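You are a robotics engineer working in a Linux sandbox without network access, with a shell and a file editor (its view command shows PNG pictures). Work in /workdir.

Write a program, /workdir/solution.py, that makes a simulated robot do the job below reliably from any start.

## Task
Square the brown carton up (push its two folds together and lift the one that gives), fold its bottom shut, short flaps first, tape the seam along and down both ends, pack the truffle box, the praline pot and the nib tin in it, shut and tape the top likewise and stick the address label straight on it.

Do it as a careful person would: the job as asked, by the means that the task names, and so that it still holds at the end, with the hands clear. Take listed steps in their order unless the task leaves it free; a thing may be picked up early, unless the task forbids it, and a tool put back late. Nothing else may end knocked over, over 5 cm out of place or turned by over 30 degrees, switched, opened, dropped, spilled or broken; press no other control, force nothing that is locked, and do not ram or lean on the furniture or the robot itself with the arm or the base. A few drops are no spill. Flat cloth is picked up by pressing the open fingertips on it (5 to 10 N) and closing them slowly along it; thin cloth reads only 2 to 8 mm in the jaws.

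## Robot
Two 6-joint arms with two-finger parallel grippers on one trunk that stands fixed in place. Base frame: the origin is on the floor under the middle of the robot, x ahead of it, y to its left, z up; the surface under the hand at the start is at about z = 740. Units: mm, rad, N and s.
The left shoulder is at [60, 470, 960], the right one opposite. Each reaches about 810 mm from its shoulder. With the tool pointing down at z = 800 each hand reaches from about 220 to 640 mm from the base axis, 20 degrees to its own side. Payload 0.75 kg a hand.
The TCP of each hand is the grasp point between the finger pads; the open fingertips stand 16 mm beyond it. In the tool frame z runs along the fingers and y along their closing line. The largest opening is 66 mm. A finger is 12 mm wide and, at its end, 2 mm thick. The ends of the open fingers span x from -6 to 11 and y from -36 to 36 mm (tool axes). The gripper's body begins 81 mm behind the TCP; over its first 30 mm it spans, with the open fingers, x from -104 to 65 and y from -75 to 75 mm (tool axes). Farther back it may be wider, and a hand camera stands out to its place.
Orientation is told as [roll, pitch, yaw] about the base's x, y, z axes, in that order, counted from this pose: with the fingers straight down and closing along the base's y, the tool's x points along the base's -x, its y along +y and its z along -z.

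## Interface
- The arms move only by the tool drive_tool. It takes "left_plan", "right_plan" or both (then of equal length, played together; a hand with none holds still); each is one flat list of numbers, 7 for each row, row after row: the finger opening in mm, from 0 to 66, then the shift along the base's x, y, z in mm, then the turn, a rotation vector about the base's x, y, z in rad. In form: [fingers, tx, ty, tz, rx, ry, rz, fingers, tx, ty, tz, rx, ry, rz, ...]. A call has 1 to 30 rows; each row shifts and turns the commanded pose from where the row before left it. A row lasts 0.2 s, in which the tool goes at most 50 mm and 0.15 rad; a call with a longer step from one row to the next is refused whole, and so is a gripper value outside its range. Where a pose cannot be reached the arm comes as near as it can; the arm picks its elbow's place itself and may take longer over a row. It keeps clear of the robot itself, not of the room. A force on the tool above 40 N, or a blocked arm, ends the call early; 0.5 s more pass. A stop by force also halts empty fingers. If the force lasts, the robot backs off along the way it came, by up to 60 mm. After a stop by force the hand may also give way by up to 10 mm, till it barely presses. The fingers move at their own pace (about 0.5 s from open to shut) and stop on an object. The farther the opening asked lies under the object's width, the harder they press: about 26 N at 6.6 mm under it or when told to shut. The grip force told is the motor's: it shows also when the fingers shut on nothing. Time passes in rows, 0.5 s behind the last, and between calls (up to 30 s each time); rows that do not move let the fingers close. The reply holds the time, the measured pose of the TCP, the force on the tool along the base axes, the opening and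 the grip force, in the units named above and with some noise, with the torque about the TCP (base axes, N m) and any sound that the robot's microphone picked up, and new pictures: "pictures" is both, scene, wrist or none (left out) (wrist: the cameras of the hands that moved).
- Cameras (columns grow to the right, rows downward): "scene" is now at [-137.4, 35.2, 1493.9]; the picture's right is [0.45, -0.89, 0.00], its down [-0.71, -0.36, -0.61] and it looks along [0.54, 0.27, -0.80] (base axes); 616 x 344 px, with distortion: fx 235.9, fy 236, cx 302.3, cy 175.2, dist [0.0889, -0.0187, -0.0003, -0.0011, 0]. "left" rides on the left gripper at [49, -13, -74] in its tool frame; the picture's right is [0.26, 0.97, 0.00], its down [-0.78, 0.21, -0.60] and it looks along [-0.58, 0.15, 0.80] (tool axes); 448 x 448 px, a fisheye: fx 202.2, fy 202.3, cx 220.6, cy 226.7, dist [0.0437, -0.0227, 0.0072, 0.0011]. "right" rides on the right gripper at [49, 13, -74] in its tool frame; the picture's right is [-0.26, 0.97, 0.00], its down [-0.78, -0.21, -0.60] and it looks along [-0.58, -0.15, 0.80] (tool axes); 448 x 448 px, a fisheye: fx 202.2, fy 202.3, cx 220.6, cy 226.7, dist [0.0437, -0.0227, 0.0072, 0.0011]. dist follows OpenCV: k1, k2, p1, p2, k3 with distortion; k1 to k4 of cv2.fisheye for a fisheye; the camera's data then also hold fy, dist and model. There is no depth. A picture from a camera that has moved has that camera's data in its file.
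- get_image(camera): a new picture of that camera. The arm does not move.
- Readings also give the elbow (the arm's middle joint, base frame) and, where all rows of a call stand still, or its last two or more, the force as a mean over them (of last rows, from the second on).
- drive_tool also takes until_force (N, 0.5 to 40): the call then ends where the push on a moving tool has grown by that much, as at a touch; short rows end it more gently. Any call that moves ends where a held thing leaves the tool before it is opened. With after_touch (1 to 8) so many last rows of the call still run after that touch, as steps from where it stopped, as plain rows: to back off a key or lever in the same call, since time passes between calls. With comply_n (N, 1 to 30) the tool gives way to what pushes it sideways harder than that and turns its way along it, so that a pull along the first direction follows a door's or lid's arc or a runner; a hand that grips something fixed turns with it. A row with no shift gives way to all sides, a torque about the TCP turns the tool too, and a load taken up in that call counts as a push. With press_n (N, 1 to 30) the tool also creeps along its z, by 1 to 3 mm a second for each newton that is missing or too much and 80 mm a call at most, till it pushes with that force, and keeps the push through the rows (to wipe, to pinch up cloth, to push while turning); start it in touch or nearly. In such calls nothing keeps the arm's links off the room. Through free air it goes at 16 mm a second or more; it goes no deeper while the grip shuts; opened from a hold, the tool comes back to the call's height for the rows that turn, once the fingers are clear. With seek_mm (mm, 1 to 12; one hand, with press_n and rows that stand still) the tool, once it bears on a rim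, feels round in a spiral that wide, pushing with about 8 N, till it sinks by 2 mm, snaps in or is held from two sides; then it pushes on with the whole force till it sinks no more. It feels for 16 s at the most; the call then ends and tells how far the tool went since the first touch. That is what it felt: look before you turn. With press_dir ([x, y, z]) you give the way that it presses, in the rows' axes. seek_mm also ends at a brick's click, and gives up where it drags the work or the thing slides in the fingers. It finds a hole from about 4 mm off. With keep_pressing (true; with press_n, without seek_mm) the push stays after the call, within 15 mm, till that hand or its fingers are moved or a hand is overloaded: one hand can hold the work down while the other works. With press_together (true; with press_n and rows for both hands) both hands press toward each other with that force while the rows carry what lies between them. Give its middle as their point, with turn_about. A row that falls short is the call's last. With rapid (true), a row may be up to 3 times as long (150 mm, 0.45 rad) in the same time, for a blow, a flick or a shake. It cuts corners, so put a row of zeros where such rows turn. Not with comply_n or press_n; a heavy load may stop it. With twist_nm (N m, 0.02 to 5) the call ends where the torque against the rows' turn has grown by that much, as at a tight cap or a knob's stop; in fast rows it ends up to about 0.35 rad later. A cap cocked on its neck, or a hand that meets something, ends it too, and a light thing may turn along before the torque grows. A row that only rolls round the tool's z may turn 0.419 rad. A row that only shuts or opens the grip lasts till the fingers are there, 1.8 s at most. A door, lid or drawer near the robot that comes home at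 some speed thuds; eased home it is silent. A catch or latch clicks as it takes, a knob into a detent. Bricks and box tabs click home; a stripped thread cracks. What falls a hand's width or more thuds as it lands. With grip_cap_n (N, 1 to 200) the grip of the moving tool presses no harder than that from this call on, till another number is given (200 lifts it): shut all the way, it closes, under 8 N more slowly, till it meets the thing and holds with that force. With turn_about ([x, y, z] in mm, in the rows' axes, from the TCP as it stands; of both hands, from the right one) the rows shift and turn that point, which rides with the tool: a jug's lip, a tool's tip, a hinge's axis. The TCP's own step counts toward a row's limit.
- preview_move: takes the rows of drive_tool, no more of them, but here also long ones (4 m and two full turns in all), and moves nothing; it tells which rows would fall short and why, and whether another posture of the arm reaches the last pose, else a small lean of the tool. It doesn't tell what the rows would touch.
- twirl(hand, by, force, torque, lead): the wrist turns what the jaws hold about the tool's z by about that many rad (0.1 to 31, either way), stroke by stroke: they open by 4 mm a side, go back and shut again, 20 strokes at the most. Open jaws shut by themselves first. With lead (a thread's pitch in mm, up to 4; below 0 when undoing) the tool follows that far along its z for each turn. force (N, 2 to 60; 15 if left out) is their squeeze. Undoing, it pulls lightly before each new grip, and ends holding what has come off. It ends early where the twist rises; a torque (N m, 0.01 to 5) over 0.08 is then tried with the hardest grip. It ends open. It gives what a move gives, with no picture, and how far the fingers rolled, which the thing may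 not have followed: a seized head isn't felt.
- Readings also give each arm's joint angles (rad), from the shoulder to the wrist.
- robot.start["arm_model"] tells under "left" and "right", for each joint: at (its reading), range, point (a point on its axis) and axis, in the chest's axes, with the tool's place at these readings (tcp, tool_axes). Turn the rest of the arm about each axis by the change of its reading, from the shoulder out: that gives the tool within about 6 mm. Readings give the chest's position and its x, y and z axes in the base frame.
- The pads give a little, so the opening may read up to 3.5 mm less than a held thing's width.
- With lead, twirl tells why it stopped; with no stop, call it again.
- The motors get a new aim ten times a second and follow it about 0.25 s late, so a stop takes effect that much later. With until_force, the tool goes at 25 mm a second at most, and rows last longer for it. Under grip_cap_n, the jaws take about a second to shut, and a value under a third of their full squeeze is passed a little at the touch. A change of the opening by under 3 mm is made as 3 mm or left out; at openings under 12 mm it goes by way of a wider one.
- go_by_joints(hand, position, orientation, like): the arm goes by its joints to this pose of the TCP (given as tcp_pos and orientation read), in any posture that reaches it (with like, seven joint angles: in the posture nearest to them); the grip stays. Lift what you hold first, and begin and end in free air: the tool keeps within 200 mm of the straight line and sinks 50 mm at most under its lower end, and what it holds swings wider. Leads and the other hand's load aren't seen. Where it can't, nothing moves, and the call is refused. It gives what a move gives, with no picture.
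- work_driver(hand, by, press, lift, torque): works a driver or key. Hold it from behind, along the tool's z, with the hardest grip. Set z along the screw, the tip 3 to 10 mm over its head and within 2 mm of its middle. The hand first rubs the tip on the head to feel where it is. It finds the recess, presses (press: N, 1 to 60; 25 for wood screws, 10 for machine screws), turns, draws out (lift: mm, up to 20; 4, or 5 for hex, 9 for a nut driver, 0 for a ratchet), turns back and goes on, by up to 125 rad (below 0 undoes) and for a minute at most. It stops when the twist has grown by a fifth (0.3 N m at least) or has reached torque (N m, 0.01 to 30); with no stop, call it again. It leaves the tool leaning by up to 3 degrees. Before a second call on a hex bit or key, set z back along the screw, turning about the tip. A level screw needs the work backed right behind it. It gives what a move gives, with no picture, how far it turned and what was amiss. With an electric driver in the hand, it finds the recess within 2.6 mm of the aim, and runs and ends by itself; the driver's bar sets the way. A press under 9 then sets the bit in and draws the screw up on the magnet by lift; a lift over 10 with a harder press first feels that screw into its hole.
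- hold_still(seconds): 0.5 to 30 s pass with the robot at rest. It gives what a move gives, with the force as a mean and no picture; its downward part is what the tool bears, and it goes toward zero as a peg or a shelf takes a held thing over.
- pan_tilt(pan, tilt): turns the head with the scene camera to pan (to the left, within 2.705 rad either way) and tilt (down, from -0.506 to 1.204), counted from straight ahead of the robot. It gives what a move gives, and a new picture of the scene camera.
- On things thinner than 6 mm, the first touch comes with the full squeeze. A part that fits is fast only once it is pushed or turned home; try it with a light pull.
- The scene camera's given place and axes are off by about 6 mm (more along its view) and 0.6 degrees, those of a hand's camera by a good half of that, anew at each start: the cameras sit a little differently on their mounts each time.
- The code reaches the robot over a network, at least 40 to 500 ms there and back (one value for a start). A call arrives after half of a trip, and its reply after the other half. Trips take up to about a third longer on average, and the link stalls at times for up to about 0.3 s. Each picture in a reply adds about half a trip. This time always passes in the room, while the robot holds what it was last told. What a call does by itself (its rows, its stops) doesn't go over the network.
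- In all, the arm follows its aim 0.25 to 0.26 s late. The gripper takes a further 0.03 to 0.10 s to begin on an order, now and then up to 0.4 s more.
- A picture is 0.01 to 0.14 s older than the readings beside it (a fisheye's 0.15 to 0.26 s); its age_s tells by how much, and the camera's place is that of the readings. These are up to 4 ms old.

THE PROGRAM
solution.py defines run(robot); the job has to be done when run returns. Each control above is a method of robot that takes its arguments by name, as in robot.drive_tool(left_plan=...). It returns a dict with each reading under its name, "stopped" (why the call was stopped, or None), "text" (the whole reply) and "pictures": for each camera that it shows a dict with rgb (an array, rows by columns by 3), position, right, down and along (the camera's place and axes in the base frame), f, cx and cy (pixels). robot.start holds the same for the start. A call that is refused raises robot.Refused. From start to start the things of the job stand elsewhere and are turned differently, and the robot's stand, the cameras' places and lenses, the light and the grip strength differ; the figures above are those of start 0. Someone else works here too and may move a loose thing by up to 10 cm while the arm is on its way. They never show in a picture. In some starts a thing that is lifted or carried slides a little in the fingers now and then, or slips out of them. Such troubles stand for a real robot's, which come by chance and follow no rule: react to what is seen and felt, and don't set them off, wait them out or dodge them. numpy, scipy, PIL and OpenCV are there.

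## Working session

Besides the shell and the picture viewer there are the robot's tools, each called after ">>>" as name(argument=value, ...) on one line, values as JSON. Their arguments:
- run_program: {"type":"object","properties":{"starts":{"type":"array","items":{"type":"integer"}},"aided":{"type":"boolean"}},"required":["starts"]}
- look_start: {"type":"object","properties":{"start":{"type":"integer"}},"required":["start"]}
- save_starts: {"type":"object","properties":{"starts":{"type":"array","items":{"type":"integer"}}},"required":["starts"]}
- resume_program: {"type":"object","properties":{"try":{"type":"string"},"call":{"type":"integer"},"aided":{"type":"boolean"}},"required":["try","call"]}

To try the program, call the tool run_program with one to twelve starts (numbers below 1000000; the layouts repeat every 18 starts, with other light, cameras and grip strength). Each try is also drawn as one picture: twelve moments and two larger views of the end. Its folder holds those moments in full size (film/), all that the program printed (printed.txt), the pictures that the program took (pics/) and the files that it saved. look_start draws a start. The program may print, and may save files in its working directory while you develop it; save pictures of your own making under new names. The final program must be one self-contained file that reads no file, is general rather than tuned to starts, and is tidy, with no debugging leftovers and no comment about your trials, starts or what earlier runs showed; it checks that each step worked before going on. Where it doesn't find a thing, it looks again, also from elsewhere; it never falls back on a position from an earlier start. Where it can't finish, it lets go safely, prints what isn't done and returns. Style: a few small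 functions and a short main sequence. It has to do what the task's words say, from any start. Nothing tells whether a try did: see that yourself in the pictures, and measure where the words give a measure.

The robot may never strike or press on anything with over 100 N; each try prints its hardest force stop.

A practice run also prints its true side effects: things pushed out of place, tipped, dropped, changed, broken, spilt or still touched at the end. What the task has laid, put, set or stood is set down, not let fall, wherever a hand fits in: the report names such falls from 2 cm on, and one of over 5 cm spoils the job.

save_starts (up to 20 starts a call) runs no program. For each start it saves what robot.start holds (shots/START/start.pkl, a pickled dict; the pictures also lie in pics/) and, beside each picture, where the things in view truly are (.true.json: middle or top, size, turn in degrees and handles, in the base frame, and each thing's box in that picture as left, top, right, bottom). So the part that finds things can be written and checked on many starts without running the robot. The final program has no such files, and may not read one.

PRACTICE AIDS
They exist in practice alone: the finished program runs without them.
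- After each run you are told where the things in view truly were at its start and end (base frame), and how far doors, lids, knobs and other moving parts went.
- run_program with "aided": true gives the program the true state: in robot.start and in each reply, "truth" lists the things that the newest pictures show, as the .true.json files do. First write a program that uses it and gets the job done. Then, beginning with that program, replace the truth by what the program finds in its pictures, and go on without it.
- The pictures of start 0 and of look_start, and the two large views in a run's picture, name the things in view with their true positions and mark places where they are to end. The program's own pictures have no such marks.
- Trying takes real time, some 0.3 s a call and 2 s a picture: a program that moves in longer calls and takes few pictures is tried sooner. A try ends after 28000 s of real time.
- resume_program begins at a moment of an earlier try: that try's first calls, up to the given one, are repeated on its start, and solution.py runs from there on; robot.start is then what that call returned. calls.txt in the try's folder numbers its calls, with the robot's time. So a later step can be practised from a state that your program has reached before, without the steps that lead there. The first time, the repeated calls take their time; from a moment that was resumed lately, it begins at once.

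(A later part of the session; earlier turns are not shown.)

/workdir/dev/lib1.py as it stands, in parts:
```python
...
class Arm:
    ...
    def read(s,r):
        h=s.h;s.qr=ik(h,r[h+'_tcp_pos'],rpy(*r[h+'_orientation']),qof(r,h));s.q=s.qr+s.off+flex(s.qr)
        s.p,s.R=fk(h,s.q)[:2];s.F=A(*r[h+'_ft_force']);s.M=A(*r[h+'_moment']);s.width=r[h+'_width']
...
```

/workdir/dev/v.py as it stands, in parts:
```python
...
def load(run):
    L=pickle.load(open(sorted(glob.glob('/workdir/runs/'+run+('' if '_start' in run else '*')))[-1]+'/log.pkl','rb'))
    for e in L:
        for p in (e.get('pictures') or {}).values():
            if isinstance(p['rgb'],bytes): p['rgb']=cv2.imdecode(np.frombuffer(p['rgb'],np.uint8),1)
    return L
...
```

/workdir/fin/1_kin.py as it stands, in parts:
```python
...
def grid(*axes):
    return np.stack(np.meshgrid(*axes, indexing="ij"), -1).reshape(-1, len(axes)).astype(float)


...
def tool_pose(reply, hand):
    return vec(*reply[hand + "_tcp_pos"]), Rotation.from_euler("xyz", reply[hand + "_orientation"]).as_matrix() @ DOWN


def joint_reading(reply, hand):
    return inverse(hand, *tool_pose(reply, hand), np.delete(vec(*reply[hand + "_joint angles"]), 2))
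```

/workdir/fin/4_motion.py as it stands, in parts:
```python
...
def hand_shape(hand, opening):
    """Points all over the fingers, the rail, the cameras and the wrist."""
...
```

```bash
cd /workdir; sed -n 40,80p dev/v.py; python3 - <<'E'
exec(open('dev/v.py').read())
L=load('078_start5')
for e in L:
    if e.get('n') in (467,468,469,471): print(e['n'],e['time_s'],e['right_tcp_pos'],e['right_orientation'],e['right_width'],e['stopped'],[l for l in e['text'].split('\n') if not l.startswith(('left_','right_','chest','head'))])
E
grep -l "left the tool" runs/07[4-8]*/log.txt | while read f; do echo $f; grep -A2 "left the tool" $f | cut -c1-130; done | head -70
```

```text
        for t in (d if isinstance(d,list) else d['things']): T[t['name']]=t
    return r,T
def cellat(e):
    class F: start=e['of']
    c=Cell(F());d=pickle.loads(e['state']);T={t.name:t for t in(c.carton,*c.others)};c.calibrations=d['cal']
    for n,v in zip(d['names'],d['things']): T[n].__dict__.update(v)
    for a,v in zip(c.arms,d['arms']): a.__dict__.update(v)
    n,p=next(iter(e['pictures'].items()));return c,View(n,p,e['of'],c.calibrations[n])
def shots(run,*ns):
    return [cellat(e) for e in load(run) if e.get('call')=='get_image' and (not ns or e['n'] in ns)]
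def dots(v,P,k=2,im=None,col=(255,0,0)):
    if im is None: im=cv2.resize(v.picture['rgb'][:,:,::-1],None,fx=k,fy=k,interpolation=cv2.INTER_CUBIC)
    for u in v.project(np.array(P)): cv2.circle(im,tuple(np.int32((u+.5)*k)),2,col,-1)
    return im
467 1027.9 [442.0, -247.2, 821.8] [-0.04, -0.007, 0.616] 50.2 None ['time_s: 1027.9', "right joints allow a turn about the tool's z of: [2.967, -2.967]"]
468 1029.6 [444.4, -251.2, 819.9] [-0.038, 0.011, 0.625] 21.6 stopped in row 4 (right hand): the held thing left the tool; the commanded pose is now the measured one ['time_s: 1029.6', "right joints allow a turn about the tool's z of: [3.142, -2.967]", 'stopped in row 4 (right hand): the held thing left the tool; the commanded pose is now the measured one']
469 1031.8 [469.2, -279.4, 883.2] [-0.051, 0.012, 0.614] 20.7 None ['time_s: 1031.8', "right joints allow a turn about the tool's z of: [3.142, -2.793]"]
471 1038.1 [465.2, -269.9, 887.8] [-0.052, 0.004, 0.616] 53.7 None ['time_s: 1038.1', "right joints allow a turn about the tool's z of: [3.142, -2.967]"]
runs/074_start1/log.txt
   >> stopped in row 5 (right hand): the held thing left the tool; the commanded pose is now the measured one
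135 crease<fold_bottom R[464,-218,895] e[-5,5,-2] F[-4,-2,1] w22.0 
136 crease<fold_bottom R[469,-225,896] e[1,-2,-1] F[1,2,-1] w22.0 
runs/074_start3/log.txt
   >> stopped in row 4 (right hand): the held thing left the tool; the commanded pose is now the measured one
130 crease<fold_bottom R[367,-91,895] e[1,-4,-2] F[2,3,2] w21.9 
131 crease<fold_bottom R[368,-88,901] e[3,0,4] F[-4,-4,-3] w21.9 
--
   >> stopped in row 4 (right hand): the held thing left the tool; the commanded pose is now the measured one
140 crease<fold_bottom R[437,-275,895] e[-2,3,-2] F[-1,1,0] w20.9 
141 crease<fold_bottom R[437,-276,896] e[-1,2,-1] F[6,5,0] w20.9 
runs/076_start3/log.txt
   >> stopped in row 4 (right hand): the held thing left the tool; the commanded pose is now the measured one
137 crease<fold_bottom R[347,-70,894] e[0,-4,-3] F[-1,-1,-1] w21.9 
138 crease<fold_bottom R[349,-66,898] e[1,0,1] F[-2,-4,-3] w21.7 
--
   >> stopped in row 4 (right hand): the held thing left the tool; the commanded pose is now the measured one
147 crease<fold_bottom R[470,-220,895] e[-4,6,-2] F[-4,-1,1] w21.5 
148 crease<fold_bottom R[473,-224,895] e[-1,2,-2] F[-4,-1,1] w21.5 
runs/076_start6/log.txt
   >> stopped in row 4 (right hand): the held thing left the tool; the commanded pose is now the measured one
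143 crease<fold_bottom R[461,-218,896] e[-4,6,-1] F[-4,-1,1] w21.3 
144 crease<fold_bottom R[464,-224,898] e[-1,0,1] F[-2,-1,-3] w21.6 
--
   >> stopped in row 4 (right hand): the held thing left the tool; the commanded pose is now the measured one
412 crease<fold_top R[445,-245,822] e[-3,4,-1] F[0,0,1] w21.6 
413 crease<fold_top R[435,-240,824] e[-13,9,1] F[-2,0,-4] w21.6 
runs/077_start15/log.txt
   >> stopped in row 4 (right hand): the held thing left the tool; the commanded pose is now the measured one
138 crease<fold_bottom R[348,-66,896] e[0,-2,-1] F[2,3,0] w14.3 
139 crease<fold_bottom R[350,-62,900] e[2,2,3] F[3,3,1] w22.4 
--
   >> stopped in row 4 (right hand): the held thing left the tool; the commanded pose is now the measured one
148 crease<fold_bottom R[474,-214,895] e[-4,5,-2] F[-5,-2,1] w21.3 
149 crease<fold_bottom R[477,-218,895] e[-1,1,-2] F[-4,-2,-1] w21.3 
runs/077_start4/log.txt
   >> stopped in row 7 (right hand): the held thing left the tool; the commanded pose is now the measured one
152 crease<fold_bottom R[466,-222,895] e[-4,4,-2] F[-3,-2,0] w23.8 
153 crease<fold_bottom R[469,-227,896] e[0,-1,-1] F[0,0,-3] w23.5 
runs/077_start5/log.txt
   >> stopped in row 4 (right hand): the held thing left the tool; the commanded pose is now the measured one
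141 crease<fold_bottom R[466,-221,895] e[-4,4,-2] F[-3,-2,0] w20.7 
142 crease<fold_bottom R[472,-225,898] e[1,1,1] F[8,5,-1] w20.9 
runs/077_start9/log.txt
   >> stopped in row 6 (right hand): the held thing left the tool; the commanded pose is now the measured one
231 crease<fold_bottom R[350,-75,896] e[5,-6,-1] F[0,-1,2] w22.4 
232 crease<fold_bottom R[346,-70,896] e[1,-1,-1] F[0,-1,-1] w22.5 
--
   >> stopped in row 6 (right hand): the held thing left the tool; the commanded pose is now the measured one
514 crease<fold_top R[448,-244,821] e[-3,3,-2] F[-1,-1,0] w20.4 
515 crease<fold_top R[444,-242,829] e[-6,4,6] F[2,0,-6] w20.5 
runs/078_start11/log.txt
   >> stopped in row 4 (right hand): the held thing left the tool; the commanded pose is now the measured one
149 crease<fold_bottom R[460,-222,892] e[-3,0,-5] F[-2,-2,-2] w21.6 
150 crease<fold_bottom R[464,-218,904] e[1,4,7] F[4,2,-4] w21.6 
--
   >> stopped in row 5 (right hand): the held thing left the tool; the commanded pose is now the measured one
428 crease<fold_top R[448,-242,822] e[-4,5,-1] F[-1,-1,1] w21.8 
429 crease<fold_top R[442,-233,826] e[-9,13,3] F[-1,0,-6] w21.8 
runs/078_start15/log.txt
   >> stopped in row 4 (right hand): the held thing left the tool; the commanded pose is now the measured one
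130 crease<fold_bottom R[341,-73,896] e[3,-5,-1] F[1,2,2] w22.1 
131 crease<fold_bottom R[339,-68,900] e[1,0,3] F[1,2,-2] w22.7 
--
   >> stopped in row 4 (right hand): the held thing left the tool; the commanded pose is now the measured one
140 crease<fold_bottom R[460,-223,895] e[-3,4,-2] F[-3,-2,0] w21.3 
141 crease<fold_bottom R[462,-225,895] e[-1,2,-2] F[-2,-2,0] w21.1 
runs/078_start5/log.txt
   >> stopped in row 4 (right hand): the held thing left the tool; the commanded pose is now the measured one
```

```bash
cd /workdir; awk '/== step 6/{c++} c==1' runs/078_start15/log.txt | cut -c1-260 | head -14; grep -h "out of reach" runs/0[67]*/log.txt | cut -c1-250 | sort | uniq -c | sort -rn | head; for r in 076_start6 077_start4 077_start9 078_start8 078_start11 078_start5; do echo $r; awk '/== step 6/{c++} /== step 7/{c=0} c==1' runs/$r/log.txt | cut -c1-170 | sed -n '4,10p'; done
```

```text
== step 6 turning it over call 258 cpu 12
259 travel<come_to L[313,-1,1091] e[0,-3,1] F[-1,2,2] w0.0 
260 travel<come_to L[304,-17,862] e[-1,-2,-4] F[0,0,2] w0.0 
261 travel<come_to R[495,-276,875] e[0,2,1] F[-1,-1,3] w49.7 
  262 fit s carton [401,-146,126,91] q 93 err [1.7 1.4 0.2 1. ] z864
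   >> left hand out of reach, approached as far as the arm can: row 3 (row 3: the arm would meet the robot's body; short by 5.0 mm and 0.0 rad)
263 carry<turn_over L[306,-20,854] e[-6,4,9] F[-1,5,4] w0.0 R[490,-271,857] e[1,-3,4] F[2,0,2] w49.7 
    ~~~~~~~~~^^^^^^^^^^^^^^^^^^^^^^^^^^^^^^^^^^^^^^^^^^^^^^^^^^^^^^^^^^^^^^^^^^^^^^^^^^
  File "solution.py", line 657, in play
    require(let_go, f"a move was stopped ({self.reply['stopped']})")
    ~~~~~~~^^^^^^^^^^^^^^^^^^^^^^^^^^^^^^^^^^^^^^^^^^^^^^^^^^^^^^^^^
  File "solution.py", line 25, in require
    raise Trouble(complaint)
<run_path>.Trouble: a move was stopped (None)
      1    >> left hand out of reach, approached as far as the arm can: row 4 (row 4: the arm would meet the robot's body; short by 6.0 mm and 0.0 rad)
      1    >> left hand out of reach, approached as far as the arm can: row 3 (row 3: the arm would meet the robot's body; short by 5.0 mm and 0.0 rad)
      1    >> left hand out of reach, approached as far as the arm can: row 17 (row 17: the arm would meet the robot's body; short by 11.0 mm and 0.017 rad)
      1    >> left hand out of reach, approached as far as the arm can: row 16 (row 16: the arm would meet the robot's body; short by 28.0 mm and 0.052 rad)
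      1    >> left hand out of reach, approached as far as the arm can: row 1 (row 1: the arm would meet the robot's body; short by 5.0 mm and 0.0 rad)
      1    >> left hand out of reach, approached as far as the arm can: row 1 (row 1: the arm would meet the robot's body; short by 47.0 mm and 0.07 rad)
      1    >> left hand out of reach, approached as far as the arm can: row 1 (row 1: the arm would meet the robot's body; short by 32.0 mm and 0.035 rad)
076_start6
257 travel<come_to R[502,-275,865] e[-1,1,0] F[-3,0,2] w49.9 
  258 fit s carton [406,-142,126,93] q 96 err [-3.8  2.4  0.2  5.5] z864
259 carry<turn_over L[317,-21,827] e[0,1,-3] F[-2,4,5] w0.0 R[493,-265,835] e[-2,-1,-4] F[-10,-1,5] w49.9 
260 carry<turn_over L[325,-34,830] e[1,0,0] F[-2,5,4] w0.0 R[486,-253,836] e[0,0,-2] F[10,2,-5] w49.9 
261 carry<turn_over L[327,-37,830] e[-1,1,0] F[-4,8,4] w0.0 R[484,-249,837] e[1,-1,-1] F[13,0,-6] w49.9 
262 carry<turn_over L[327,-38,830] e[-1,0,0] F[-8,13,5] w0.0 R[485,-248,840] e[2,0,2] F[12,-5,-5] w49.9 
263 carry<turn_over L[326,-39,830] e[-2,-1,0] F[-11,15,3] w0.0 R[486,-246,843] e[3,2,5] F[17,-10,-4] w50.2 
077_start4
349 travel<come_to R[503,-283,866] e[0,2,1] F[1,0,3] w49.9 
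  350 fit s carton [408,-150,125,92] q 94 err [2.3 4.3 0.7 3.5] z864
351 carry<turn_over L[320,-30,829] e[0,-1,-1] F[-3,5,5] w0.0 R[494,-275,836] e[-1,-1,-2] F[3,0,2] w49.9 
352 carry<turn_over L[328,-41,830] e[-1,-1,0] F[-2,6,3] w0.0 R[486,-262,835] e[0,0,-3] F[12,0,-6] w49.9 
353 carry<turn_over L[333,-44,830] e[1,1,0] F[-4,5,3] w0.0 R[483,-257,837] e[0,0,-1] F[12,-1,-6] w49.9 
354 carry<turn_over L[331,-45,830] e[-1,0,0] F[-6,9,3] w0.0 R[483,-255,840] e[0,3,2] F[14,-5,-6] w49.9 
355 carry<turn_over L[331,-45,830] e[-1,-1,-1] F[-11,17,3] w0.0 R[484,-254,841] e[0,3,2] F[14,-12,-4] w49.9 
077_start9
356 travel<come_to R[507,-284,863] e[0,0,-2] F[-11,-1,3] w49.8 
  357 fit s carton [408,-152,127,92] q 95 err [-2.8 -0.3  0.1  4.6] z864
358 carry<turn_over L[316,-32,827] e[-1,1,-3] F[-2,5,4] w0.0 R[498,-272,838] e[-1,0,0] F[0,0,3] w49.8 
359 carry<turn_over L[325,-45,830] e[0,0,0] F[-2,6,4] w0.0 R[491,-264,835] e[1,-3,-3] F[12,0,-5] w49.8 
360 carry<turn_over L[328,-49,830] e[-1,0,0] F[-2,6,4] w0.0 R[486,-256,836] e[0,1,-2] F[12,0,-6] w49.8 
361 carry<turn_over L[327,-50,830] e[-1,-1,0] F[-7,10,4] w0.0 R[486,-255,839] e[0,1,1] F[16,-4,-6] w49.9 
362 carry<turn_over L[327,-50,830] e[-2,-1,0] F[-10,13,4] w0.0 R[487,-253,841] e[1,4,3] F[20,-9,-6] w50.1 
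078_start8
280 travel<come_to R[504,-275,877] e[-1,1,3] F[2,1,3] w49.8 
  281 fit s carton [404,-149,129,93] q 96 err [5.2 3.2 0.3 5.3] z864
282 carry<turn_over L[309,-31,842] e[0,2,-3] F[-2,4,4] w0.0 R[498,-268,850] e[0,-1,-3] F[1,0,2] w49.8 
283 carry<turn_over L[317,-43,834] e[-1,0,-1] F[-2,5,3] w0.0 R[488,-256,840] e[-1,0,-3] F[13,1,-6] w49.8 
284 carry<turn_over L[322,-48,831] e[0,0,0] F[-3,7,5] w0.0 R[487,-252,838] e[1,-1,-1] F[14,1,-6] w49.8 
285 carry<turn_over L[321,-49,831] e[-1,-1,0] F[-6,8,2] w0.0 R[488,-250,841] e[2,1,2] F[5,-5,-3] w50.0 
286 carry<turn_over L[320,-50,830] e[-2,-2,-1] F[-11,13,2] w0.0 R[488,-249,844] e[3,2,4] F[20,-9,-4] w50.2 
078_start11
270 travel<come_to R[500,-265,875] e[-1,1,1] F[-1,-1,2] w49.8 
  271 fit s carton [405,-135,127,93] q 96 err [8.9 5.  0.8 5.4] z864
272 carry<turn_over L[315,-16,844] e[0,0,-1] F[-1,5,5] w0.0 R[495,-258,850] e[0,-1,-3] F[0,0,2] w49.8 
273 carry<turn_over L[322,-27,835] e[-1,0,-1] F[-2,5,4] w0.0 R[486,-245,842] e[-1,0,-2] F[6,0,-4] w49.8 
274 carry<turn_over L[325,-33,832] e[-1,-1,1] F[-4,8,5] w0.0 R[485,-242,840] e[2,-1,1] F[9,-1,-2] w49.8 
275 carry<turn_over L[325,-34,832] e[-2,-2,1] F[-7,10,4] w0.0 R[485,-241,841] e[2,-1,2] F[10,-5,-2] w50.0 
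276 carry<turn_over L[325,-34,831] e[-2,-2,0] F[-12,19,6] w0.0 R[486,-240,843] e[3,0,3] F[18,-11,-4] w50.2 
078_start5
309 travel<come_to R[484,-290,875] e[-2,1,1] F[-1,0,2] w49.8 
  310 fit s carton [397,-155,123,92] q 94 err [-2.3  1.3 -0.1  4. ] z864
311 carry<turn_over L[314,-29,842] e[0,2,-3] F[-2,3,5] w0.0 R[478,-282,849] e[-2,-1,-4] F[-5,0,3] w49.8 
312 carry<turn_over L[321,-42,834] e[-1,0,-1] F[-2,5,3] w0.0 R[474,-269,845] e[2,0,2] F[2,-1,2] w49.8 
313 carry<turn_over L[325,-48,831] e[0,0,0] F[-3,6,4] w0.0 R[469,-265,839] e[0,0,0] F[3,-1,2] w49.8 
314 carry<turn_over L[324,-48,831] e[-1,-1,0] F[-6,8,2] w0.0 R[470,-264,840] e[1,1,1] F[4,-5,2] w50.0 
315 carry<turn_over L[323,-49,830] e[-2,-2,-1] F[-10,14,4] w0.0 R[470,-263,841] e[1,2,1] F[10,-13,1] w50.2 
```

```bash
cd /workdir; python3 - <<'E'
exec(open('dev/v.py').read())
for run,ns in (('078_start15',None),('078_start11',(272,273,274,275,276)),('078_start8',(282,283,284,286)),('076_start6',(259,260,261))):
    L=load(run);st=[e for e in L if 'state' in e][-1];cal=pickle.loads(st['state'])['cal']['left'];print(run,np.round(cal[6:12],3),cal[12:15],np.round(cal[15:],3))
    for e in L:
        if 'left_tcp_pos' in e and (e['n'] in ns if ns else 'out of reach' in e['text']):
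            p,R=tool_pose(e,'left');print(e['n'],e['tag'],p,'wrist',p-R[:,2]*200,'lowest',(lambda P:P[P[:,2].argmin()])(p+hand_shape('left',0)@R.T),[l[50:] for l in e['text'].split('\n') if 'out of' in l])
E
```

```text
078_start15 [-0.03 -0.01 -0.    0.09  0.01  0.06] [ 0.03  3.7  -4.5 ] [-0.01  0.  ]
263 carry<turn_over [279.2 -38.1 852.3] wrist [171.12 124.9  894.12] lowest [236.24  20.76 798.79] ["rm can: row 3 (row 3: the arm would meet the robot's body; short by 5.0 mm and 0.0 rad)"]
274 carry<turn_over [283.5 -38.3 854.7] wrist [174.31 125.36 890.67] lowest [241.51  19.24 799.03] ["rm can: row 4 (row 4: the arm would meet the robot's body; short by 6.0 mm and 0.0 rad)"]
277 stand_back<attempt [283.9 -39.6 855.5] wrist [174.75 124.26 890.67] lowest [242.06  17.77 799.55] ["rm can: row 1 (row 1: the arm would meet the robot's body; short by 5.0 mm and 0.0 rad)"]
279 travel<come_to [268.  -29.5 856.7] wrist [157.84 132.28 897.82] lowest [224.93  29.02 802.91] ["rm can: row 17 (row 17: the arm would meet the robot's body; short by 11.0 mm and 0.017 rad)"]
282 stand_back<attempt [268.1 -30.  856.4] wrist [157.75 131.65 897.54] lowest [225.02  28.52 802.61] ["rm can: row 1 (row 1: the arm would meet the robot's body; short by 32.0 mm and 0.035 rad)"]
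284 travel<come_to [262.  -30.2 858.2] wrist [153.27 133.2  896.68] lowest [219.33  27.74 803.47] ["rm can: row 16 (row 16: the arm would meet the robot's body; short by 28.0 mm and 0.052 rad)"]
287 stand_back<attempt [261.  -31.3 857.8] wrist [153.09 132.56 896.62] lowest [218.51  26.89 803.2 ] ["rm can: row 1 (row 1: the arm would meet the robot's body; short by 47.0 mm and 0.07 rad)"]
078_start11 [-0.01  0.   -0.    0.02  0.02  0.01] [ 5.37  2.37 -0.47] [-0. -0.]
272 carry<turn_over [299.6 -23.4 842.7] wrist [177.41 129.28 884.66] lowest [247.38  27.97 789.72] []
273 carry<turn_over [306.7 -34.9 833. ] wrist [184.21 117.73 874.24] lowest [254.48  16.2  779.76] []
274 carry<turn_over [309.9 -40.5 830. ] wrist [187.76 112.54 870.73] lowest [257.74  10.5  776.6 ] []
275 carry<turn_over [309.5 -41.5 830. ] wrist [188.01 112.12 870.48] lowest [257.98   9.98 776.44] []
276 carry<turn_over [309.2 -42.2 829.4] wrist [187.82 111.53 869.82] lowest [257.87   9.42 775.8 ] []
078_start8 [-0.    0.   -0.   -0.01  0.01 -0.03] [-0.04  0.45 -0.72] [ 0. -0.]
282 carry<turn_over [308.1 -30.9 842. ] wrist [175.7  113.51 882.2 ] lowest [250.3   13.98 788.92] []
283 carry<turn_over [315.8 -43.3 834.2] wrist [183.19 100.74 875.02] lowest [258.1    1.89 781.27] []
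284 carry<turn_over [320.1 -48.2 830.9] wrist [187.37  95.76 871.65] lowest [262.27  -3.17 777.97] []
286 carry<turn_over [318.6 -49.8 830.4] wrist [186.82  95.55 869.22] lowest [261.9   -4.3  776.67] []
076_start6 [ 0.    0.    0.01 -0.01  0.04  0.06] [ 2.88  0.66 -0.11] [ 0. -0.]
259 carry<turn_over [315.5 -20.4 822.3] wrist [189.43 127.7  868.91] lowest [262.14  31.39 770.88] []
260 carry<turn_over [324.  -33.4 825.3] wrist [196.69 114.12 870.35] lowest [270.98  18.09 773.23] []
261 carry<turn_over [326.1 -37.  825.3] wrist [200.6  112.13 870.12] lowest [273.24  14.64 773.21] []
```

```bash
cd /workdir; python3 - <<'E'
exec(open('dev/v.py').read())
for run,ns in (('078_start15',None),('078_start11',(272,273,274,276)),('078_start8',(282,284,286)),('076_start6',(259,261))):
    L=load(run)
    for e in L:
        if 'left_tcp_pos' in e and (e['n'] in ns if ns else 'out of reach' in e['text']):
            p,R=tool_pose(e,'left');P=p+grid((-25,25),(-75,75),(-81,-111))@R.T;P=P[P[:,0].argsort()][:4]
            print(run,e['n'],'x',R[:,0],'y',R[:,1],np.round(P).astype(int).tolist(),joint_reading(e,'left'))
E
```

```text
078_start15 263 x [ 0.19  0.36 -0.91] y [0.82 0.45 0.35] [[153, 9, 872], [162, 27, 827], [169, -15, 866], [179, 3, 820]] [ 1.26  0.65  2.03 -2.8   0.92  2.63]
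078_start15 274 x [ 0.2   0.34 -0.92] y [0.81 0.46 0.35] [[157, 9, 871], [167, 26, 825], [173, -15, 866], [183, 2, 820]] [ 1.25  0.66  2.03 -2.82  0.95  2.63]
078_start15 277 x [ 0.21  0.34 -0.92] y [0.81 0.47 0.35] [[157, 8, 872], [168, 25, 826], [174, -17, 866], [184, 0, 820]] [ 1.25  0.66  2.02 -2.82  0.96  2.63]
078_start15 279 x [ 0.19  0.36 -0.91] y [0.81 0.46 0.36] [[141, 17, 876], [151, 35, 830], [158, -8, 870], [167, 10, 824]] [ 1.29  0.62  2.08 -2.76  0.95  2.61]
078_start15 282 x [ 0.19  0.36 -0.91] y [0.81 0.46 0.36] [[141, 16, 875], [151, 34, 830], [158, -8, 869], [167, 10, 824]] [ 1.29  0.62  2.07 -2.76  0.95  2.6 ]
078_start15 284 x [ 0.19  0.35 -0.92] y [0.82 0.46 0.35] [[136, 17, 877], [145, 34, 831], [152, -7, 871], [162, 10, 825]] [ 1.3   0.62  2.09 -2.76  0.97  2.62]
078_start15 287 x [ 0.19  0.35 -0.92] y [0.82 0.46 0.34] [[135, 17, 876], [144, 34, 831], [151, -8, 871], [161, 9, 825]] [ 1.3   0.62  2.08 -2.77  0.97  2.62]
078_start11 272 x [ 0.09  0.33 -0.94] y [0.79 0.55 0.27] [[171, 11, 869], [175, 28, 822], [189, -11, 863], [193, 5, 816]] [ 1.24  0.68  2.03 -2.73  0.95  2.69]
078_start11 273 x [ 0.09  0.33 -0.94] y [0.79 0.56 0.27] [[178, 0, 859], [182, 16, 812], [196, -23, 853], [201, -7, 806]] [ 1.23  0.73  1.97 -2.73  0.95  2.68]
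078_start11 274 x [ 0.09  0.32 -0.94] y [0.79 0.56 0.27] [[181, -5, 856], [185, 11, 809], [199, -28, 850], [204, -12, 803]] [ 1.23  0.75  1.94 -2.74  0.94  2.69]
078_start11 276 x [ 0.1   0.33 -0.94] y [0.79 0.55 0.28] [[180, -6, 854], [185, 10, 808], [198, -29, 848], [203, -13, 801]] [ 1.23  0.75  1.93 -2.74  0.94  2.68]
078_start8 282 x [ 0.03  0.3  -0.95] y [0.75 0.62 0.22] [[178, -5, 872], [179, 10, 824], [197, -27, 866], [199, -12, 818]] [ 1.26  0.7   1.97 -2.62  0.95  2.68]
078_start8 284 x [ 0.03  0.3  -0.95] y [0.75 0.63 0.23] [[190, -23, 860], [191, -8, 813], [209, -44, 854], [211, -29, 807]] [ 1.24  0.77  1.87 -2.62  0.92  2.66]
078_start8 286 x [ 0.05  0.3  -0.95] y [0.75 0.62 0.23] [[188, -23, 858], [190, -8, 811], [208, -45, 852], [210, -30, 805]] [ 1.24  0.77  1.87 -2.63  0.93  2.66]
076_start6 259 x [ 0.09  0.36 -0.93] y [0.77 0.56 0.29] [[186, 10, 849], [190, 29, 803], [204, -12, 842], [209, 6, 796]] [ 1.21  0.73  1.99 -2.73  0.95  2.67]
076_start6 261 x [ 0.09  0.36 -0.93] y [0.77 0.56 0.29] [[196, -5, 852], [201, 12, 805], [215, -28, 845], [220, -10, 798]] [ 1.2   0.75  1.92 -2.73  0.91  2.65]
```

```bash
cd /workdir; sed -n 130,202p runs/078_start5/log.txt | cut -c1-150
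```

```text
== step 5 taping the bottom call 166 cpu 9
167 travel<pick_up R[579,-469,839] e[-2,1,-1] F[-7,-1,1] w50.0 
168 travel<pick_up R[579,-469,839] e[-2,1,-1] F[-5,0,1] w50.0 
  169 fit r tape gun [619,-456,-6] q 65 err [-1.6  5.3  0.4] z769
170 pick_up<take_gun R[575,-467,794] e[-2,1,-1] F[2,1,3] w50.0 
171 pick_up<take_gun R[577,-470,763] e[0,-2,-2] F[-1,1,3] w50.0 
172 pick_up<take_gun R[578,-467,763] e[1,2,-2] F[2,1,2] w21.8 
173 take_gun<tape_seam R[579,-468,823] e[2,1,-2] F[2,-1,-11] w21.8 
      held [4] slip [0,0,0,1,0,1] roller [-498,-20,-160] vs truth [13,8,-66]
      held [35] slip [0,-7,7,3,0,-3] roller [-492,-41,-135] vs truth [20,-13,-43]
175 travel<come_to L[398,-145,985] e[3,1,1] F[-3,9,1] w66.0 
  176 fit s carton [408,-162,129,91] q 96 err [-2.5  1.   0.6  3.8] z864
177 hold_down<tape_seam L[397,-146,965] e[3,0,3] F[1,-1,3] w66.0 
178 hold_down<tape_seam L[395,-144,930] e[0,2,2] F[2,-6,16] w66.0 
  179 fit s carton [408,-162,129,91] q 100 err [-2.4  1.3  0.4  4.1] z864
180 travel<run_tape R[580,-441,1180] e[0,3,7] F[-9,1,-10] w21.8 
181 travel<run_tape R[620,-414,1042] e[2,4,12] F[-6,2,-4] w21.8 
      held [12] slip [0,-1,4,-1,0,-2] roller [-173,-9,28] vs truth [8,-57,-20]
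      held [33] slip [0,-6,6,2,0,-4] roller [-178,12,26] vs truth [2,-37,-22]
183 roll<run_tape R[614,-411,1015] e[0,2,0] F[14,-3,-4] w21.8 
      held [4] slip [0,0,0,0,0,0] roller [-161,-5,11] vs truth [15,-59,-8]
      held [33] slip [0,-7,6,2,0,-4] roller [-174,19,-2] vs truth [3,-36,-22]
185 roll<run_tape R[606,-406,967] e[-1,-2,0] F[0,0,-2] w21.8 
      held [4] slip [0,-1,1,0,0,-1] roller [-151,-1,-34] vs truth [13,-57,-11]
      held [33] slip [0,-6,6,2,0,-4] roller [-161,21,-45] vs truth [2,-37,-23]
187 roll<run_tape R[593,-396,957] e[-3,-5,-5] F[14,-3,-6] w21.8 
      held [4] slip [0,-1,1,0,0,-1] roller [-134,3,-42] vs truth [13,-57,-10]
      held [33] slip [0,-7,6,2,0,-4] roller [-144,25,-53] vs truth [4,-37,-21]
189 roll<run_tape R[575,-381,960] e[-19,7,-1] F[15,-5,-6] w21.8 
      held [4] slip [0,0,0,0,0,0] roller [-111,2,-40] vs truth [16,-59,-4]
      held [38] slip [0,-7,6,2,0,-4] roller [-124,27,-55] vs truth [3,-36,-20]
191 roll<run_tape R[570,-372,995] e[-21,12,2] F[12,-5,-7] w21.9 
      held [4] slip [0,0,0,0,0,0] roller [-106,1,-14] vs truth [17,-61,-4]
      held [35] slip [0,-7,7,3,0,-4] roller [-122,28,-31] vs truth [1,-36,-21]
193 roll<run_tape R[561,-351,1031] e[-26,27,1] F[2,-1,-9] w21.8 
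      held [4] slip [0,0,0,0,0,0] roller [-87,-2,18] vs truth [17,-65,-8]
      held [38] slip [0,-8,7,2,0,-3] roller [-103,26,2] vs truth [1,-39,-24]
195 roll<run_tape R[501,-283,1102] e[-4,-6,-3] F[9,3,-1] w21.8 
196 roll<run_tape R[496,-276,1110] e[-1,-10,-3] F[8,1,-3] w21.8 
      held [4] slip [0,0,0,0,0,0] roller [-115,1,13] vs truth [7,-65,-15]
      held [38] slip [0,-8,7,3,0,-4] roller [-138,30,15] vs truth [-16,-39,-13]
198 roll<run_tape R[490,-272,1071] e[-6,-7,-38] F[8,2,-1] w21.8 
      held [4] slip [0,0,0,0,0,0] roller [-113,4,-27] vs truth [7,-64,-15]
      held [35] slip [0,-7,7,3,0,-4] roller [-136,31,-24] vs truth [-16,-38,-12]
200 roll<run_tape R[463,-236,1057] e[3,-15,-55] F[11,-2,0] w22.3 
      held [4] slip [0,0,0,0,0,0] roller [-105,3,-43] vs truth [15,-64,-16]
      held [38] slip [0,-12,8,5,0,-5] roller [-128,46,-29] vs truth [-8,-24,-3]
    ~~~~^^^^^^^^^^^^^^^^^^^^^^^^^^^^^^^^^^^^^^^^^^
  File "solution.py", line 1075, in roll
    require(norm(error) < 45, "the tape gun has left its path")
    ~~~~~~~^^^^^^^^^^^^^^^^^^^^^^^^^^^^^^^^^^^^^^^^^^^^^^^^^^^^
  File "solution.py", line 25, in require
    raise Trouble(complaint)
<run_path>.Trouble: the tape gun has left its path

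202 travel<set_down R[588,-443,1017] e[-11,6,-58] F[9,3,-8] w21.8 
203 travel<set_down R[566,-463,778] e[-11,5,-67] F[-7,-1,-1] w21.8 
204 set_down<put_back R[575,-465,764] e[-2,4,-24] F[-14,0,14] w21.8 
205 set_down<put_back R[577,-468,764] e[0,0,-9] F[-5,0,1] w21.8 
206 set_down<put_back R[576,-468,761] e[-1,0,-5] F[-2,0,3] w21.8 
207 set_down<put_back R[576,-468,761] e[-1,0,-5] F[-2,0,2] w49.8 
208 set_down<put_back R[576,-468,844] e[0,1,-2] F[8,1,-4] w49.8 
209 stand_back<attempt R[576,-468,843] e[0,0,0] F[-2,0,-2] w65.8 
210 travel<park R[351,-470,1058] e[0,-1,8] F[5,0,0] w65.8 
211 travel<park R[318,-432,1068] e[-2,-2,8] F[3,0,-1] w65.8 
212 stand_back<attempt L[392,-142,939] e[-1,1,9] F[5,-8,4] w66.0 
213 travel<park L[318,432,1064] e[-2,2,4] F[5,-2,2] w66.0 
  214 fit s carton [393,-157,122,90] q 86 err [-1.6  0.6  1.1  3. ] z864
  214 fit s carton [428,-200,136,93] q 17 err [ 32.6 -42.4  15.4   6.1] z864
  214 fit s carton [391,-157,123,90] q 60 err [-3.7  0.5  2.3  3.1] z864
  214 fit s carton [392,-156,122,91] q 71 err [-3.4  1.4  1.1  3.9] z864
  214 fit s carton [392,-156,121,91] q 98 err [-2.8  1.6  0.6  3.9] z864
  214 fit s carton [393,-156,121,91] q 85 err [-2.   1.1  0.7  3.5] z864
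```

```bash
cd /workdir; for f in runs/07[678]*/log.txt; do echo $f; grep -A2 "take_gun<tape_seam" $f | grep -E "take_gun|held" | cut -c1-120; done; python3 - <<'E'
exec(open('dev/v.py').read())
for r in ('078_start5','078_start8','078_start11','078_start15','077_start4','077_start9','076_start6','077_start7'):
    L=load(r);print(r,[ (e['n'],e['right_finger_force'],round(np.degrees(np.arccos(-tool_pose(e,'right')[1][2,2])))) for e in L if e.get('tag','').startswith('take_gun') ])
E
```

```text
runs/076_start2/log.txt
173 take_gun<tape_seam R[529,-468,829] e[3,1,4] F[4,-2,-9] w21.8 
      held [100] slip [0,-8,0,4,0,-1] roller [-421,-54,-83] vs truth [4,-2,-2]
runs/076_start3/log.txt
178 take_gun<tape_seam R[581,-490,823] e[1,-1,-2] F[2,-1,-8] w21.9 
      held [96] slip [0,-3,2,-2,0,-4] roller [-482,-70,-147] vs truth [7,-8,-1]
runs/076_start6/log.txt
174 take_gun<tape_seam R[518,-464,828] e[2,-1,3] F[6,-2,-10] w21.8 
      held [62] slip [0,-1,2,2,0,-4] roller [-410,-64,-101] vs truth [8,1,-2]
467 take_gun<tape_seam R[519,-521,829] e[3,1,4] F[5,-3,-10] w21.8 
      held [56] slip [0,-1,2,2,0,-2] roller [-468,-91,-28] vs truth [8,-1,2]
runs/077_start15/log.txt
180 take_gun<tape_seam R[423,-537,829] e[3,-1,4] F[2,-2,-9] w21.9 
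      held [88] slip [0,-8,1,2,0,-3] roller [-429,82,-79] vs truth [4,-4,-3]
257 take_gun<tape_seam R[426,-536,830] e[3,0,5] F[3,-1,-8] w21.9 
      held [62] slip [0,-4,2,2,0,-4] roller [-431,75,-88] vs truth [4,-4,-1]
runs/077_start4/log.txt
183 take_gun<tape_seam R[470,-474,830] e[4,1,5] F[5,-2,-10] w21.8 
      held [69] slip [0,0,1,1,0,-4] roller [-384,-29,-101] vs truth [8,-8,-3]
266 take_gun<tape_seam R[472,-531,830] e[4,1,5] F[5,-3,-9] w21.8 
      held [71] slip [0,0,1,2,0,-4] roller [-430,2,-101] vs truth [7,-9,-2]
560 take_gun<tape_seam R[472,-530,829] e[4,0,4] F[5,-2,-10] w21.8 
      held [60] slip [0,-2,1,-1,0,-5] roller [-428,-26,-24] vs truth [7,-8,-2]
636 take_gun<tape_seam R[478,-528,830] e[5,0,5] F[5,-2,-11] w21.8 
      held [69] slip [0,0,1,3,0,-3] roller [-430,-27,-27] vs truth [6,-8,-3]
runs/077_start5/log.txt
173 take_gun<tape_seam R[580,-468,823] e[1,0,-2] F[0,0,-10] w21.8 
      held [100] slip [0,-18,1,3,0,-2] roller [-512,-19,-101] vs truth [8,-4,-2]
202 take_gun<tape_seam R[580,-463,823] e[0,-1,-2] F[5,1,-8] w21.8 
      held [100] slip [0,-9,1,4,0,-1] roller [-512,-18,-87] vs truth [8,-3,-1]
runs/077_start7/log.txt
179 take_gun<tape_seam R[463,-527,831] e[4,0,6] F[4,-1,-10] w21.8 
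      held [100] slip [0,-6,1,5,0,0] roller [-398,22,-87] vs truth [0,9,-1]
runs/077_start9/log.txt
272 take_gun<tape_seam R[402,-528,831] e[5,-1,6] F[2,0,-12] w21.8 
      held [96] slip [0,-3,1,2,0,-3] roller [-461,150,-90] vs truth [3,3,0]
567 take_gun<tape_seam R[402,-587,831] e[4,-2,6] F[5,-3,-12] w21.8 
      held [92] slip [0,-5,1,1,0,-4] roller [-509,110,-9] vs truth [4,3,0]
runs/078_start11/log.txt
180 take_gun<tape_seam R[480,-534,827] e[1,0,2] F[0,-1,-9] w21.8 
      held [98] slip [0,-6,3,3,0,-1] roller [-465,24,-90] vs truth [3,-14,0]
483 take_gun<tape_seam R[486,-590,829] e[4,1,4] F[3,-2,-10] w21.8 
      held [100] slip [0,-5,3,6,0,-1] roller [-512,8,-17] vs truth [5,-16,1]
runs/078_start15/log.txt
171 take_gun<tape_seam R[425,-539,831] e[4,-1,6] F[4,-2,-11] w21.9 
      held [83] slip [0,-4,2,1,0,-4] roller [-434,57,-89] vs truth [3,-4,-3]
runs/078_start5/log.txt
173 take_gun<tape_seam R[579,-468,823] e[2,1,-2] F[2,-1,-11] w21.8 
      held [4] slip [0,0,0,1,0,1] roller [-498,-20,-160] vs truth [13,8,-66]
      held [35] slip [0,-7,7,3,0,-3] roller [-492,-41,-135] vs truth [20,-13,-43]
222 take_gun<tape_seam R[585,-467,825] e[2,2,0] F[3,1,-10] w21.8 
      held [4] slip [0,0,0,1,0,1] roller [-507,-103,-156] vs truth [11,6,-62]
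      held [100] slip [0,-20,1,6,0,-2] roller [-510,-111,-92] vs truth [8,-2,-2]
runs/078_start8/log.txt
190 take_gun<tape_seam R[449,-498,829] e[3,0,4] F[4,-1,-10] w21.9 
      held [77] slip [0,-1,2,1,0,-4] roller [-429,53,-101] vs truth [5,-7,-2]
491 take_gun<tape_seam R[453,-553,830] e[5,2,5] F[4,-2,-11] w21.9 
      held [88] slip [0,0,2,2,0,-3] roller [-482,14,-27] vs truth [4,-7,-1]
078_start5 [(173, 33.3, 31), (222, 33.3, 32)]
078_start8 [(190, 32.9, 46), (491, 32.7, 47)]
078_start11 [(180, 33.0, 45), (483, 33.0, 46)]
078_start15 [(171, 25.8, 46)]
077_start4 [(183, 21.0, 45), (266, 20.9, 45), (560, 20.6, 45), (636, 21.1, 45)]
077_start9 [(272, 32.8, 43), (567, 33.0, 43)]
076_start6 [(174, 32.4, 43), (467, 32.9, 43)]
077_start7 [(179, 33.2, 43)]
```

```bash
cd /workdir; awk '/== step 2/{c++} c==1' runs/078_start8/log.txt | cut -c1-150 | tail -32; for f in runs/07[678]*/log.txt; do awk '/== step 2/{c=1} /== step 3/{c=0} c==1' $f | grep " fit s" | tail -1 | cut -c1-100;done
```

```text
100 square_up<go L[381,-88,758] e[3,0,-1] F[-2,2,3] w65.9 R[395,-332,912] e[7,-2,5] F[0,-1,-4] w65.9 
101 square_up<go L[388,-91,757] e[11,4,0] F[0,5,2] w65.9 R[397,-316,908] e[10,-9,5] F[-5,-8,4] w65.9 
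  102 fit s carton [390,-210,88,100] q 96 err [ 9.2  0.2 -0.  -0.1] z822
103 square_up<go L[389,3,949] e[1,-1,1] F[0,-1,-4] w65.9 
104 travel<park L[321,429,1070] e[1,-1,10] F[6,0,1] w65.9 
105 square_up<go R[395,-222,861] e[6,1,5] F[-6,-4,3] w65.9 
107 square_up<go R[391,-411,948] e[5,3,5] F[1,0,-4] w65.9 
108 square_up<go R[391,-416,953] e[5,3,5] F[0,0,-5] w65.9 
  109 fit s carton [383,-223,89,90] q 14 err [  3.1 -33.1   0.7  -2.1] z819
  109 fit s carton [394,-234,131,96] q 17 err [ 14.2 -44.2  43.2   4.1] z819
  110 fit s carton [390,-234,138,97] q 21 err [ 10.1 -44.2  50.1   5. ] z819
  111 fit l carton [423,169,58,90] q 11 err [ 43.  358.7 -30.3  -1.7] z819
  112 fit r carton [488,-18,54,90] q 1 err [108.6 171.7 -34.1  -2.2] z819
    ~~~~~~~~~~^^^^^^^^
  File "solution.py", line 688, in track
    self.find(thing, flaps, 0.5)
    ~~~~~~~~~^^^^^^^^^^^^^^^^^^^
  File "solution.py", line 676, in find
    raise Trouble(f"the {thing.name} is not to be seen as it should be")
<run_path>.Trouble: the carton is not to be seen as it should be

113 stand_back<attempt R[396,-414,959] e[5,2,6] F[0,0,-4] w65.9 
114 travel<park R[325,-427,1070] e[5,3,10] F[5,0,3] w65.9 
115 stand_back<attempt L[317,430,1077] e[-1,-1,8] F[0,-1,-4] w65.9 
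116 travel<park L[321,430,1066] e[1,0,6] F[1,1,3] w65.9 
  117 fit s carton [383,-223,89,90] q 15 err [  3.4 -33.2   0.9  -2.2] z819
  117 fit s carton [540,-267,86,2] q 47 err [160.5 -77.7  -2.5   0. ] z819
  117 fit s carton [480,-257,87,24] q 44 err [100.3 -67.4  -0.9 -68.4] z819
  117 fit s carton [489,-304,84,46] q 7 err [ 109.9 -114.2   -4.2  -46. ] z819
  117 fit s carton [411,-229,89,56] q 39 err [ 31.2 -39.8   0.7 -36.3] z819
  117 fit s carton [403,-231,55,95] q 15 err [ 23.2 -40.9 -33.7   3. ] z819
  117 fit s carton [384,-186,88,92] q 98 err [ 4.6  3.8  0.3 -0.5] z819
  103 fit s carton [416,-187,91,91] q 97 err [-1.   1.2  0.  -0.8] z819
  106 fit s carton [405,-186,89,91] q 99 err [ 1.3  5.   0.2 -0.6] z819
  103 fit s carton [382,-193,82,91] q 91 err [-2.1  3.5  0.1 -1.3] z819
  107 fit s carton [404,-184,86,91] q 98 err [ 2.8  1.2  0.4 -0.4] z819
  112 fit s carton [400,-196,86,92] q 96 err [ 3.   4.1  0.7 -0.3] z819
  101 fit s carton [390,-202,87,90] q 97 err [-2.2  0.1  0.4 -1.8] z819
  108 fit s carton [385,-190,89,91] q 99 err [-3.8 -3.8 -0.3 -0.7] z819
  200 fit s carton [408,-199,89,91] q 97 err [-2.1 -1.1  0.  -1. ] z819
  109 fit s carton [389,-194,86,92] q 99 err [ 8.2  5.8  0.2 -0.7] z819
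  99 fit s carton [412,-183,85,91] q 96 err [ 2.9  1.9  0.3 -0.9] z819
  101 fit s carton [411,-193,90,90] q 99 err [-2.6  1.4  0.4 -1.9] z819
  117 fit s carton [384,-186,88,92] q 98 err [ 4.6  3.8  0.3 -0.5] z819
```

```bash
cd /workdir; for r in 078_start8 078_start11 078_start5 077_start4; do echo $r; grep -E "roller|tape [lr]|heard" runs/$r/log.txt | awk '/roller/{split($0,a,"roller ");gsub(/[\[\]]/,"",a[2]);split(a[2],b," ");split(b[1],c,",");split(b[4],d,","); if (c[3]<-20 && c[1]>-140 && c[1]<140) printf "(%s,%s|%s) ",c[1],c[3],c[3]-d[3]} /tape [lr]/{print ""; printf "%s",$0} /snap/{printf "SNAP "}' | cut -c1-330; echo; done
```

```text
078_start8
(-133,-39|-39) (-127,-42|-43) (128,-22|-26) (128,-31|-35) SNAP (129,-29|-32) (132,-28|-30) (135,-36|-38) (135,-34|-36) 
    tape left [106,81,89,69,81,66,79,25,1,2,1,0,-2]
    tape right [45,48,47,39,45,45,50,47,49,46,49,23,0](-134,-42|-42) (-129,-41|-41) (124,-26|-29) (123,-35|-39) (122,-25|-28) SNAP (125,-23|-26) (128,-22|-24) (127,-23|-26) (127,-25|-28) 
    tape left [118,86,67,66,68,70,64,10,5,3,2,41,49]
    tape right [55,51,45,55,47,47,44,49,43,49,48,48,47]

078_start11
(-133,-41|-37) (-129,-41|-39) (124,-23|-26) (124,-29|-32) SNAP (126,-29|-32) (130,-32|-34) (133,-34|-35) (132,-31|-32) 
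    tape left [112,99,63,66,61,62,70,19,4,1,2,2,4]
    tape right [56,58,54,49,53,50,51,20,-2,-1,0,2,0](-133,-41|-38) (-129,-39|-37) (122,-23|-27) (122,-29|-32) SNAP (121,-26|-29) (124,-25|-27) (127,-23|-24) (125,-25|-27) (126,-28|-29) 
    tape left [115,103,83,77,82,70,75,13,2,0,-1,43,53]
    tape right [90,84,77,51,48,51,49,34,1,0,1,15,55]

078_start5
(-134,-42|-32) (-111,-40|-36) (-124,-55|-35) (-122,-31|-10) (-113,-27|-12) (-136,-24|-12) (-105,-43|-27) (-128,-29|-26) (-131,-40|-37) (-125,-39|-37) (126,-27|-32) SNAP (126,-25|-29) (129,-24|-27) (133,-22|-24) (125,-23|-28) (124,-26|-28) 
    tape left [113,84,72,73,76,78,80,52,1,2,3,1,-1]
    tape right [67,63,61,56,62,64,63,23,0,1,2,3,-3]

077_start4
(-131,-40|-38) (-127,-41|-40) SNAP (122,-24|-27) (122,-32|-34) SNAP (127,-33|-33) (131,-31|-30) (134,-31|-29) (-132,-38|-38) (-127,-41|-39) (123,-23|-26) (123,-33|-36) SNAP (125,-33|-35) (128,-32|-33) (132,-32|-33) 
    tape left [110,108,80,61,57,58,56,26,-3,-1,-2,2,1]
    tape right [49,51,56,52,49,62,59,28,0,0,5,4,4](-131,-40|-38) (-128,-41|-40) (120,-26|-31) (120,-28|-33) (121,-33|-36) (120,-23|-26) SNAP (120,-23|-24) (123,-22|-22) (-131,-40|-38) (-128,-41|-38) (120,-24|-28) (121,-34|-37) (119,-22|-24) SNAP (120,-24|-25) (124,-22|-22) 
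    tape left [112,101,88,65,58,56,63,23,0,2,-1,33,59]
    tape right [61,60,63,58,65,61,57,24,2,6,0,26,58]
```

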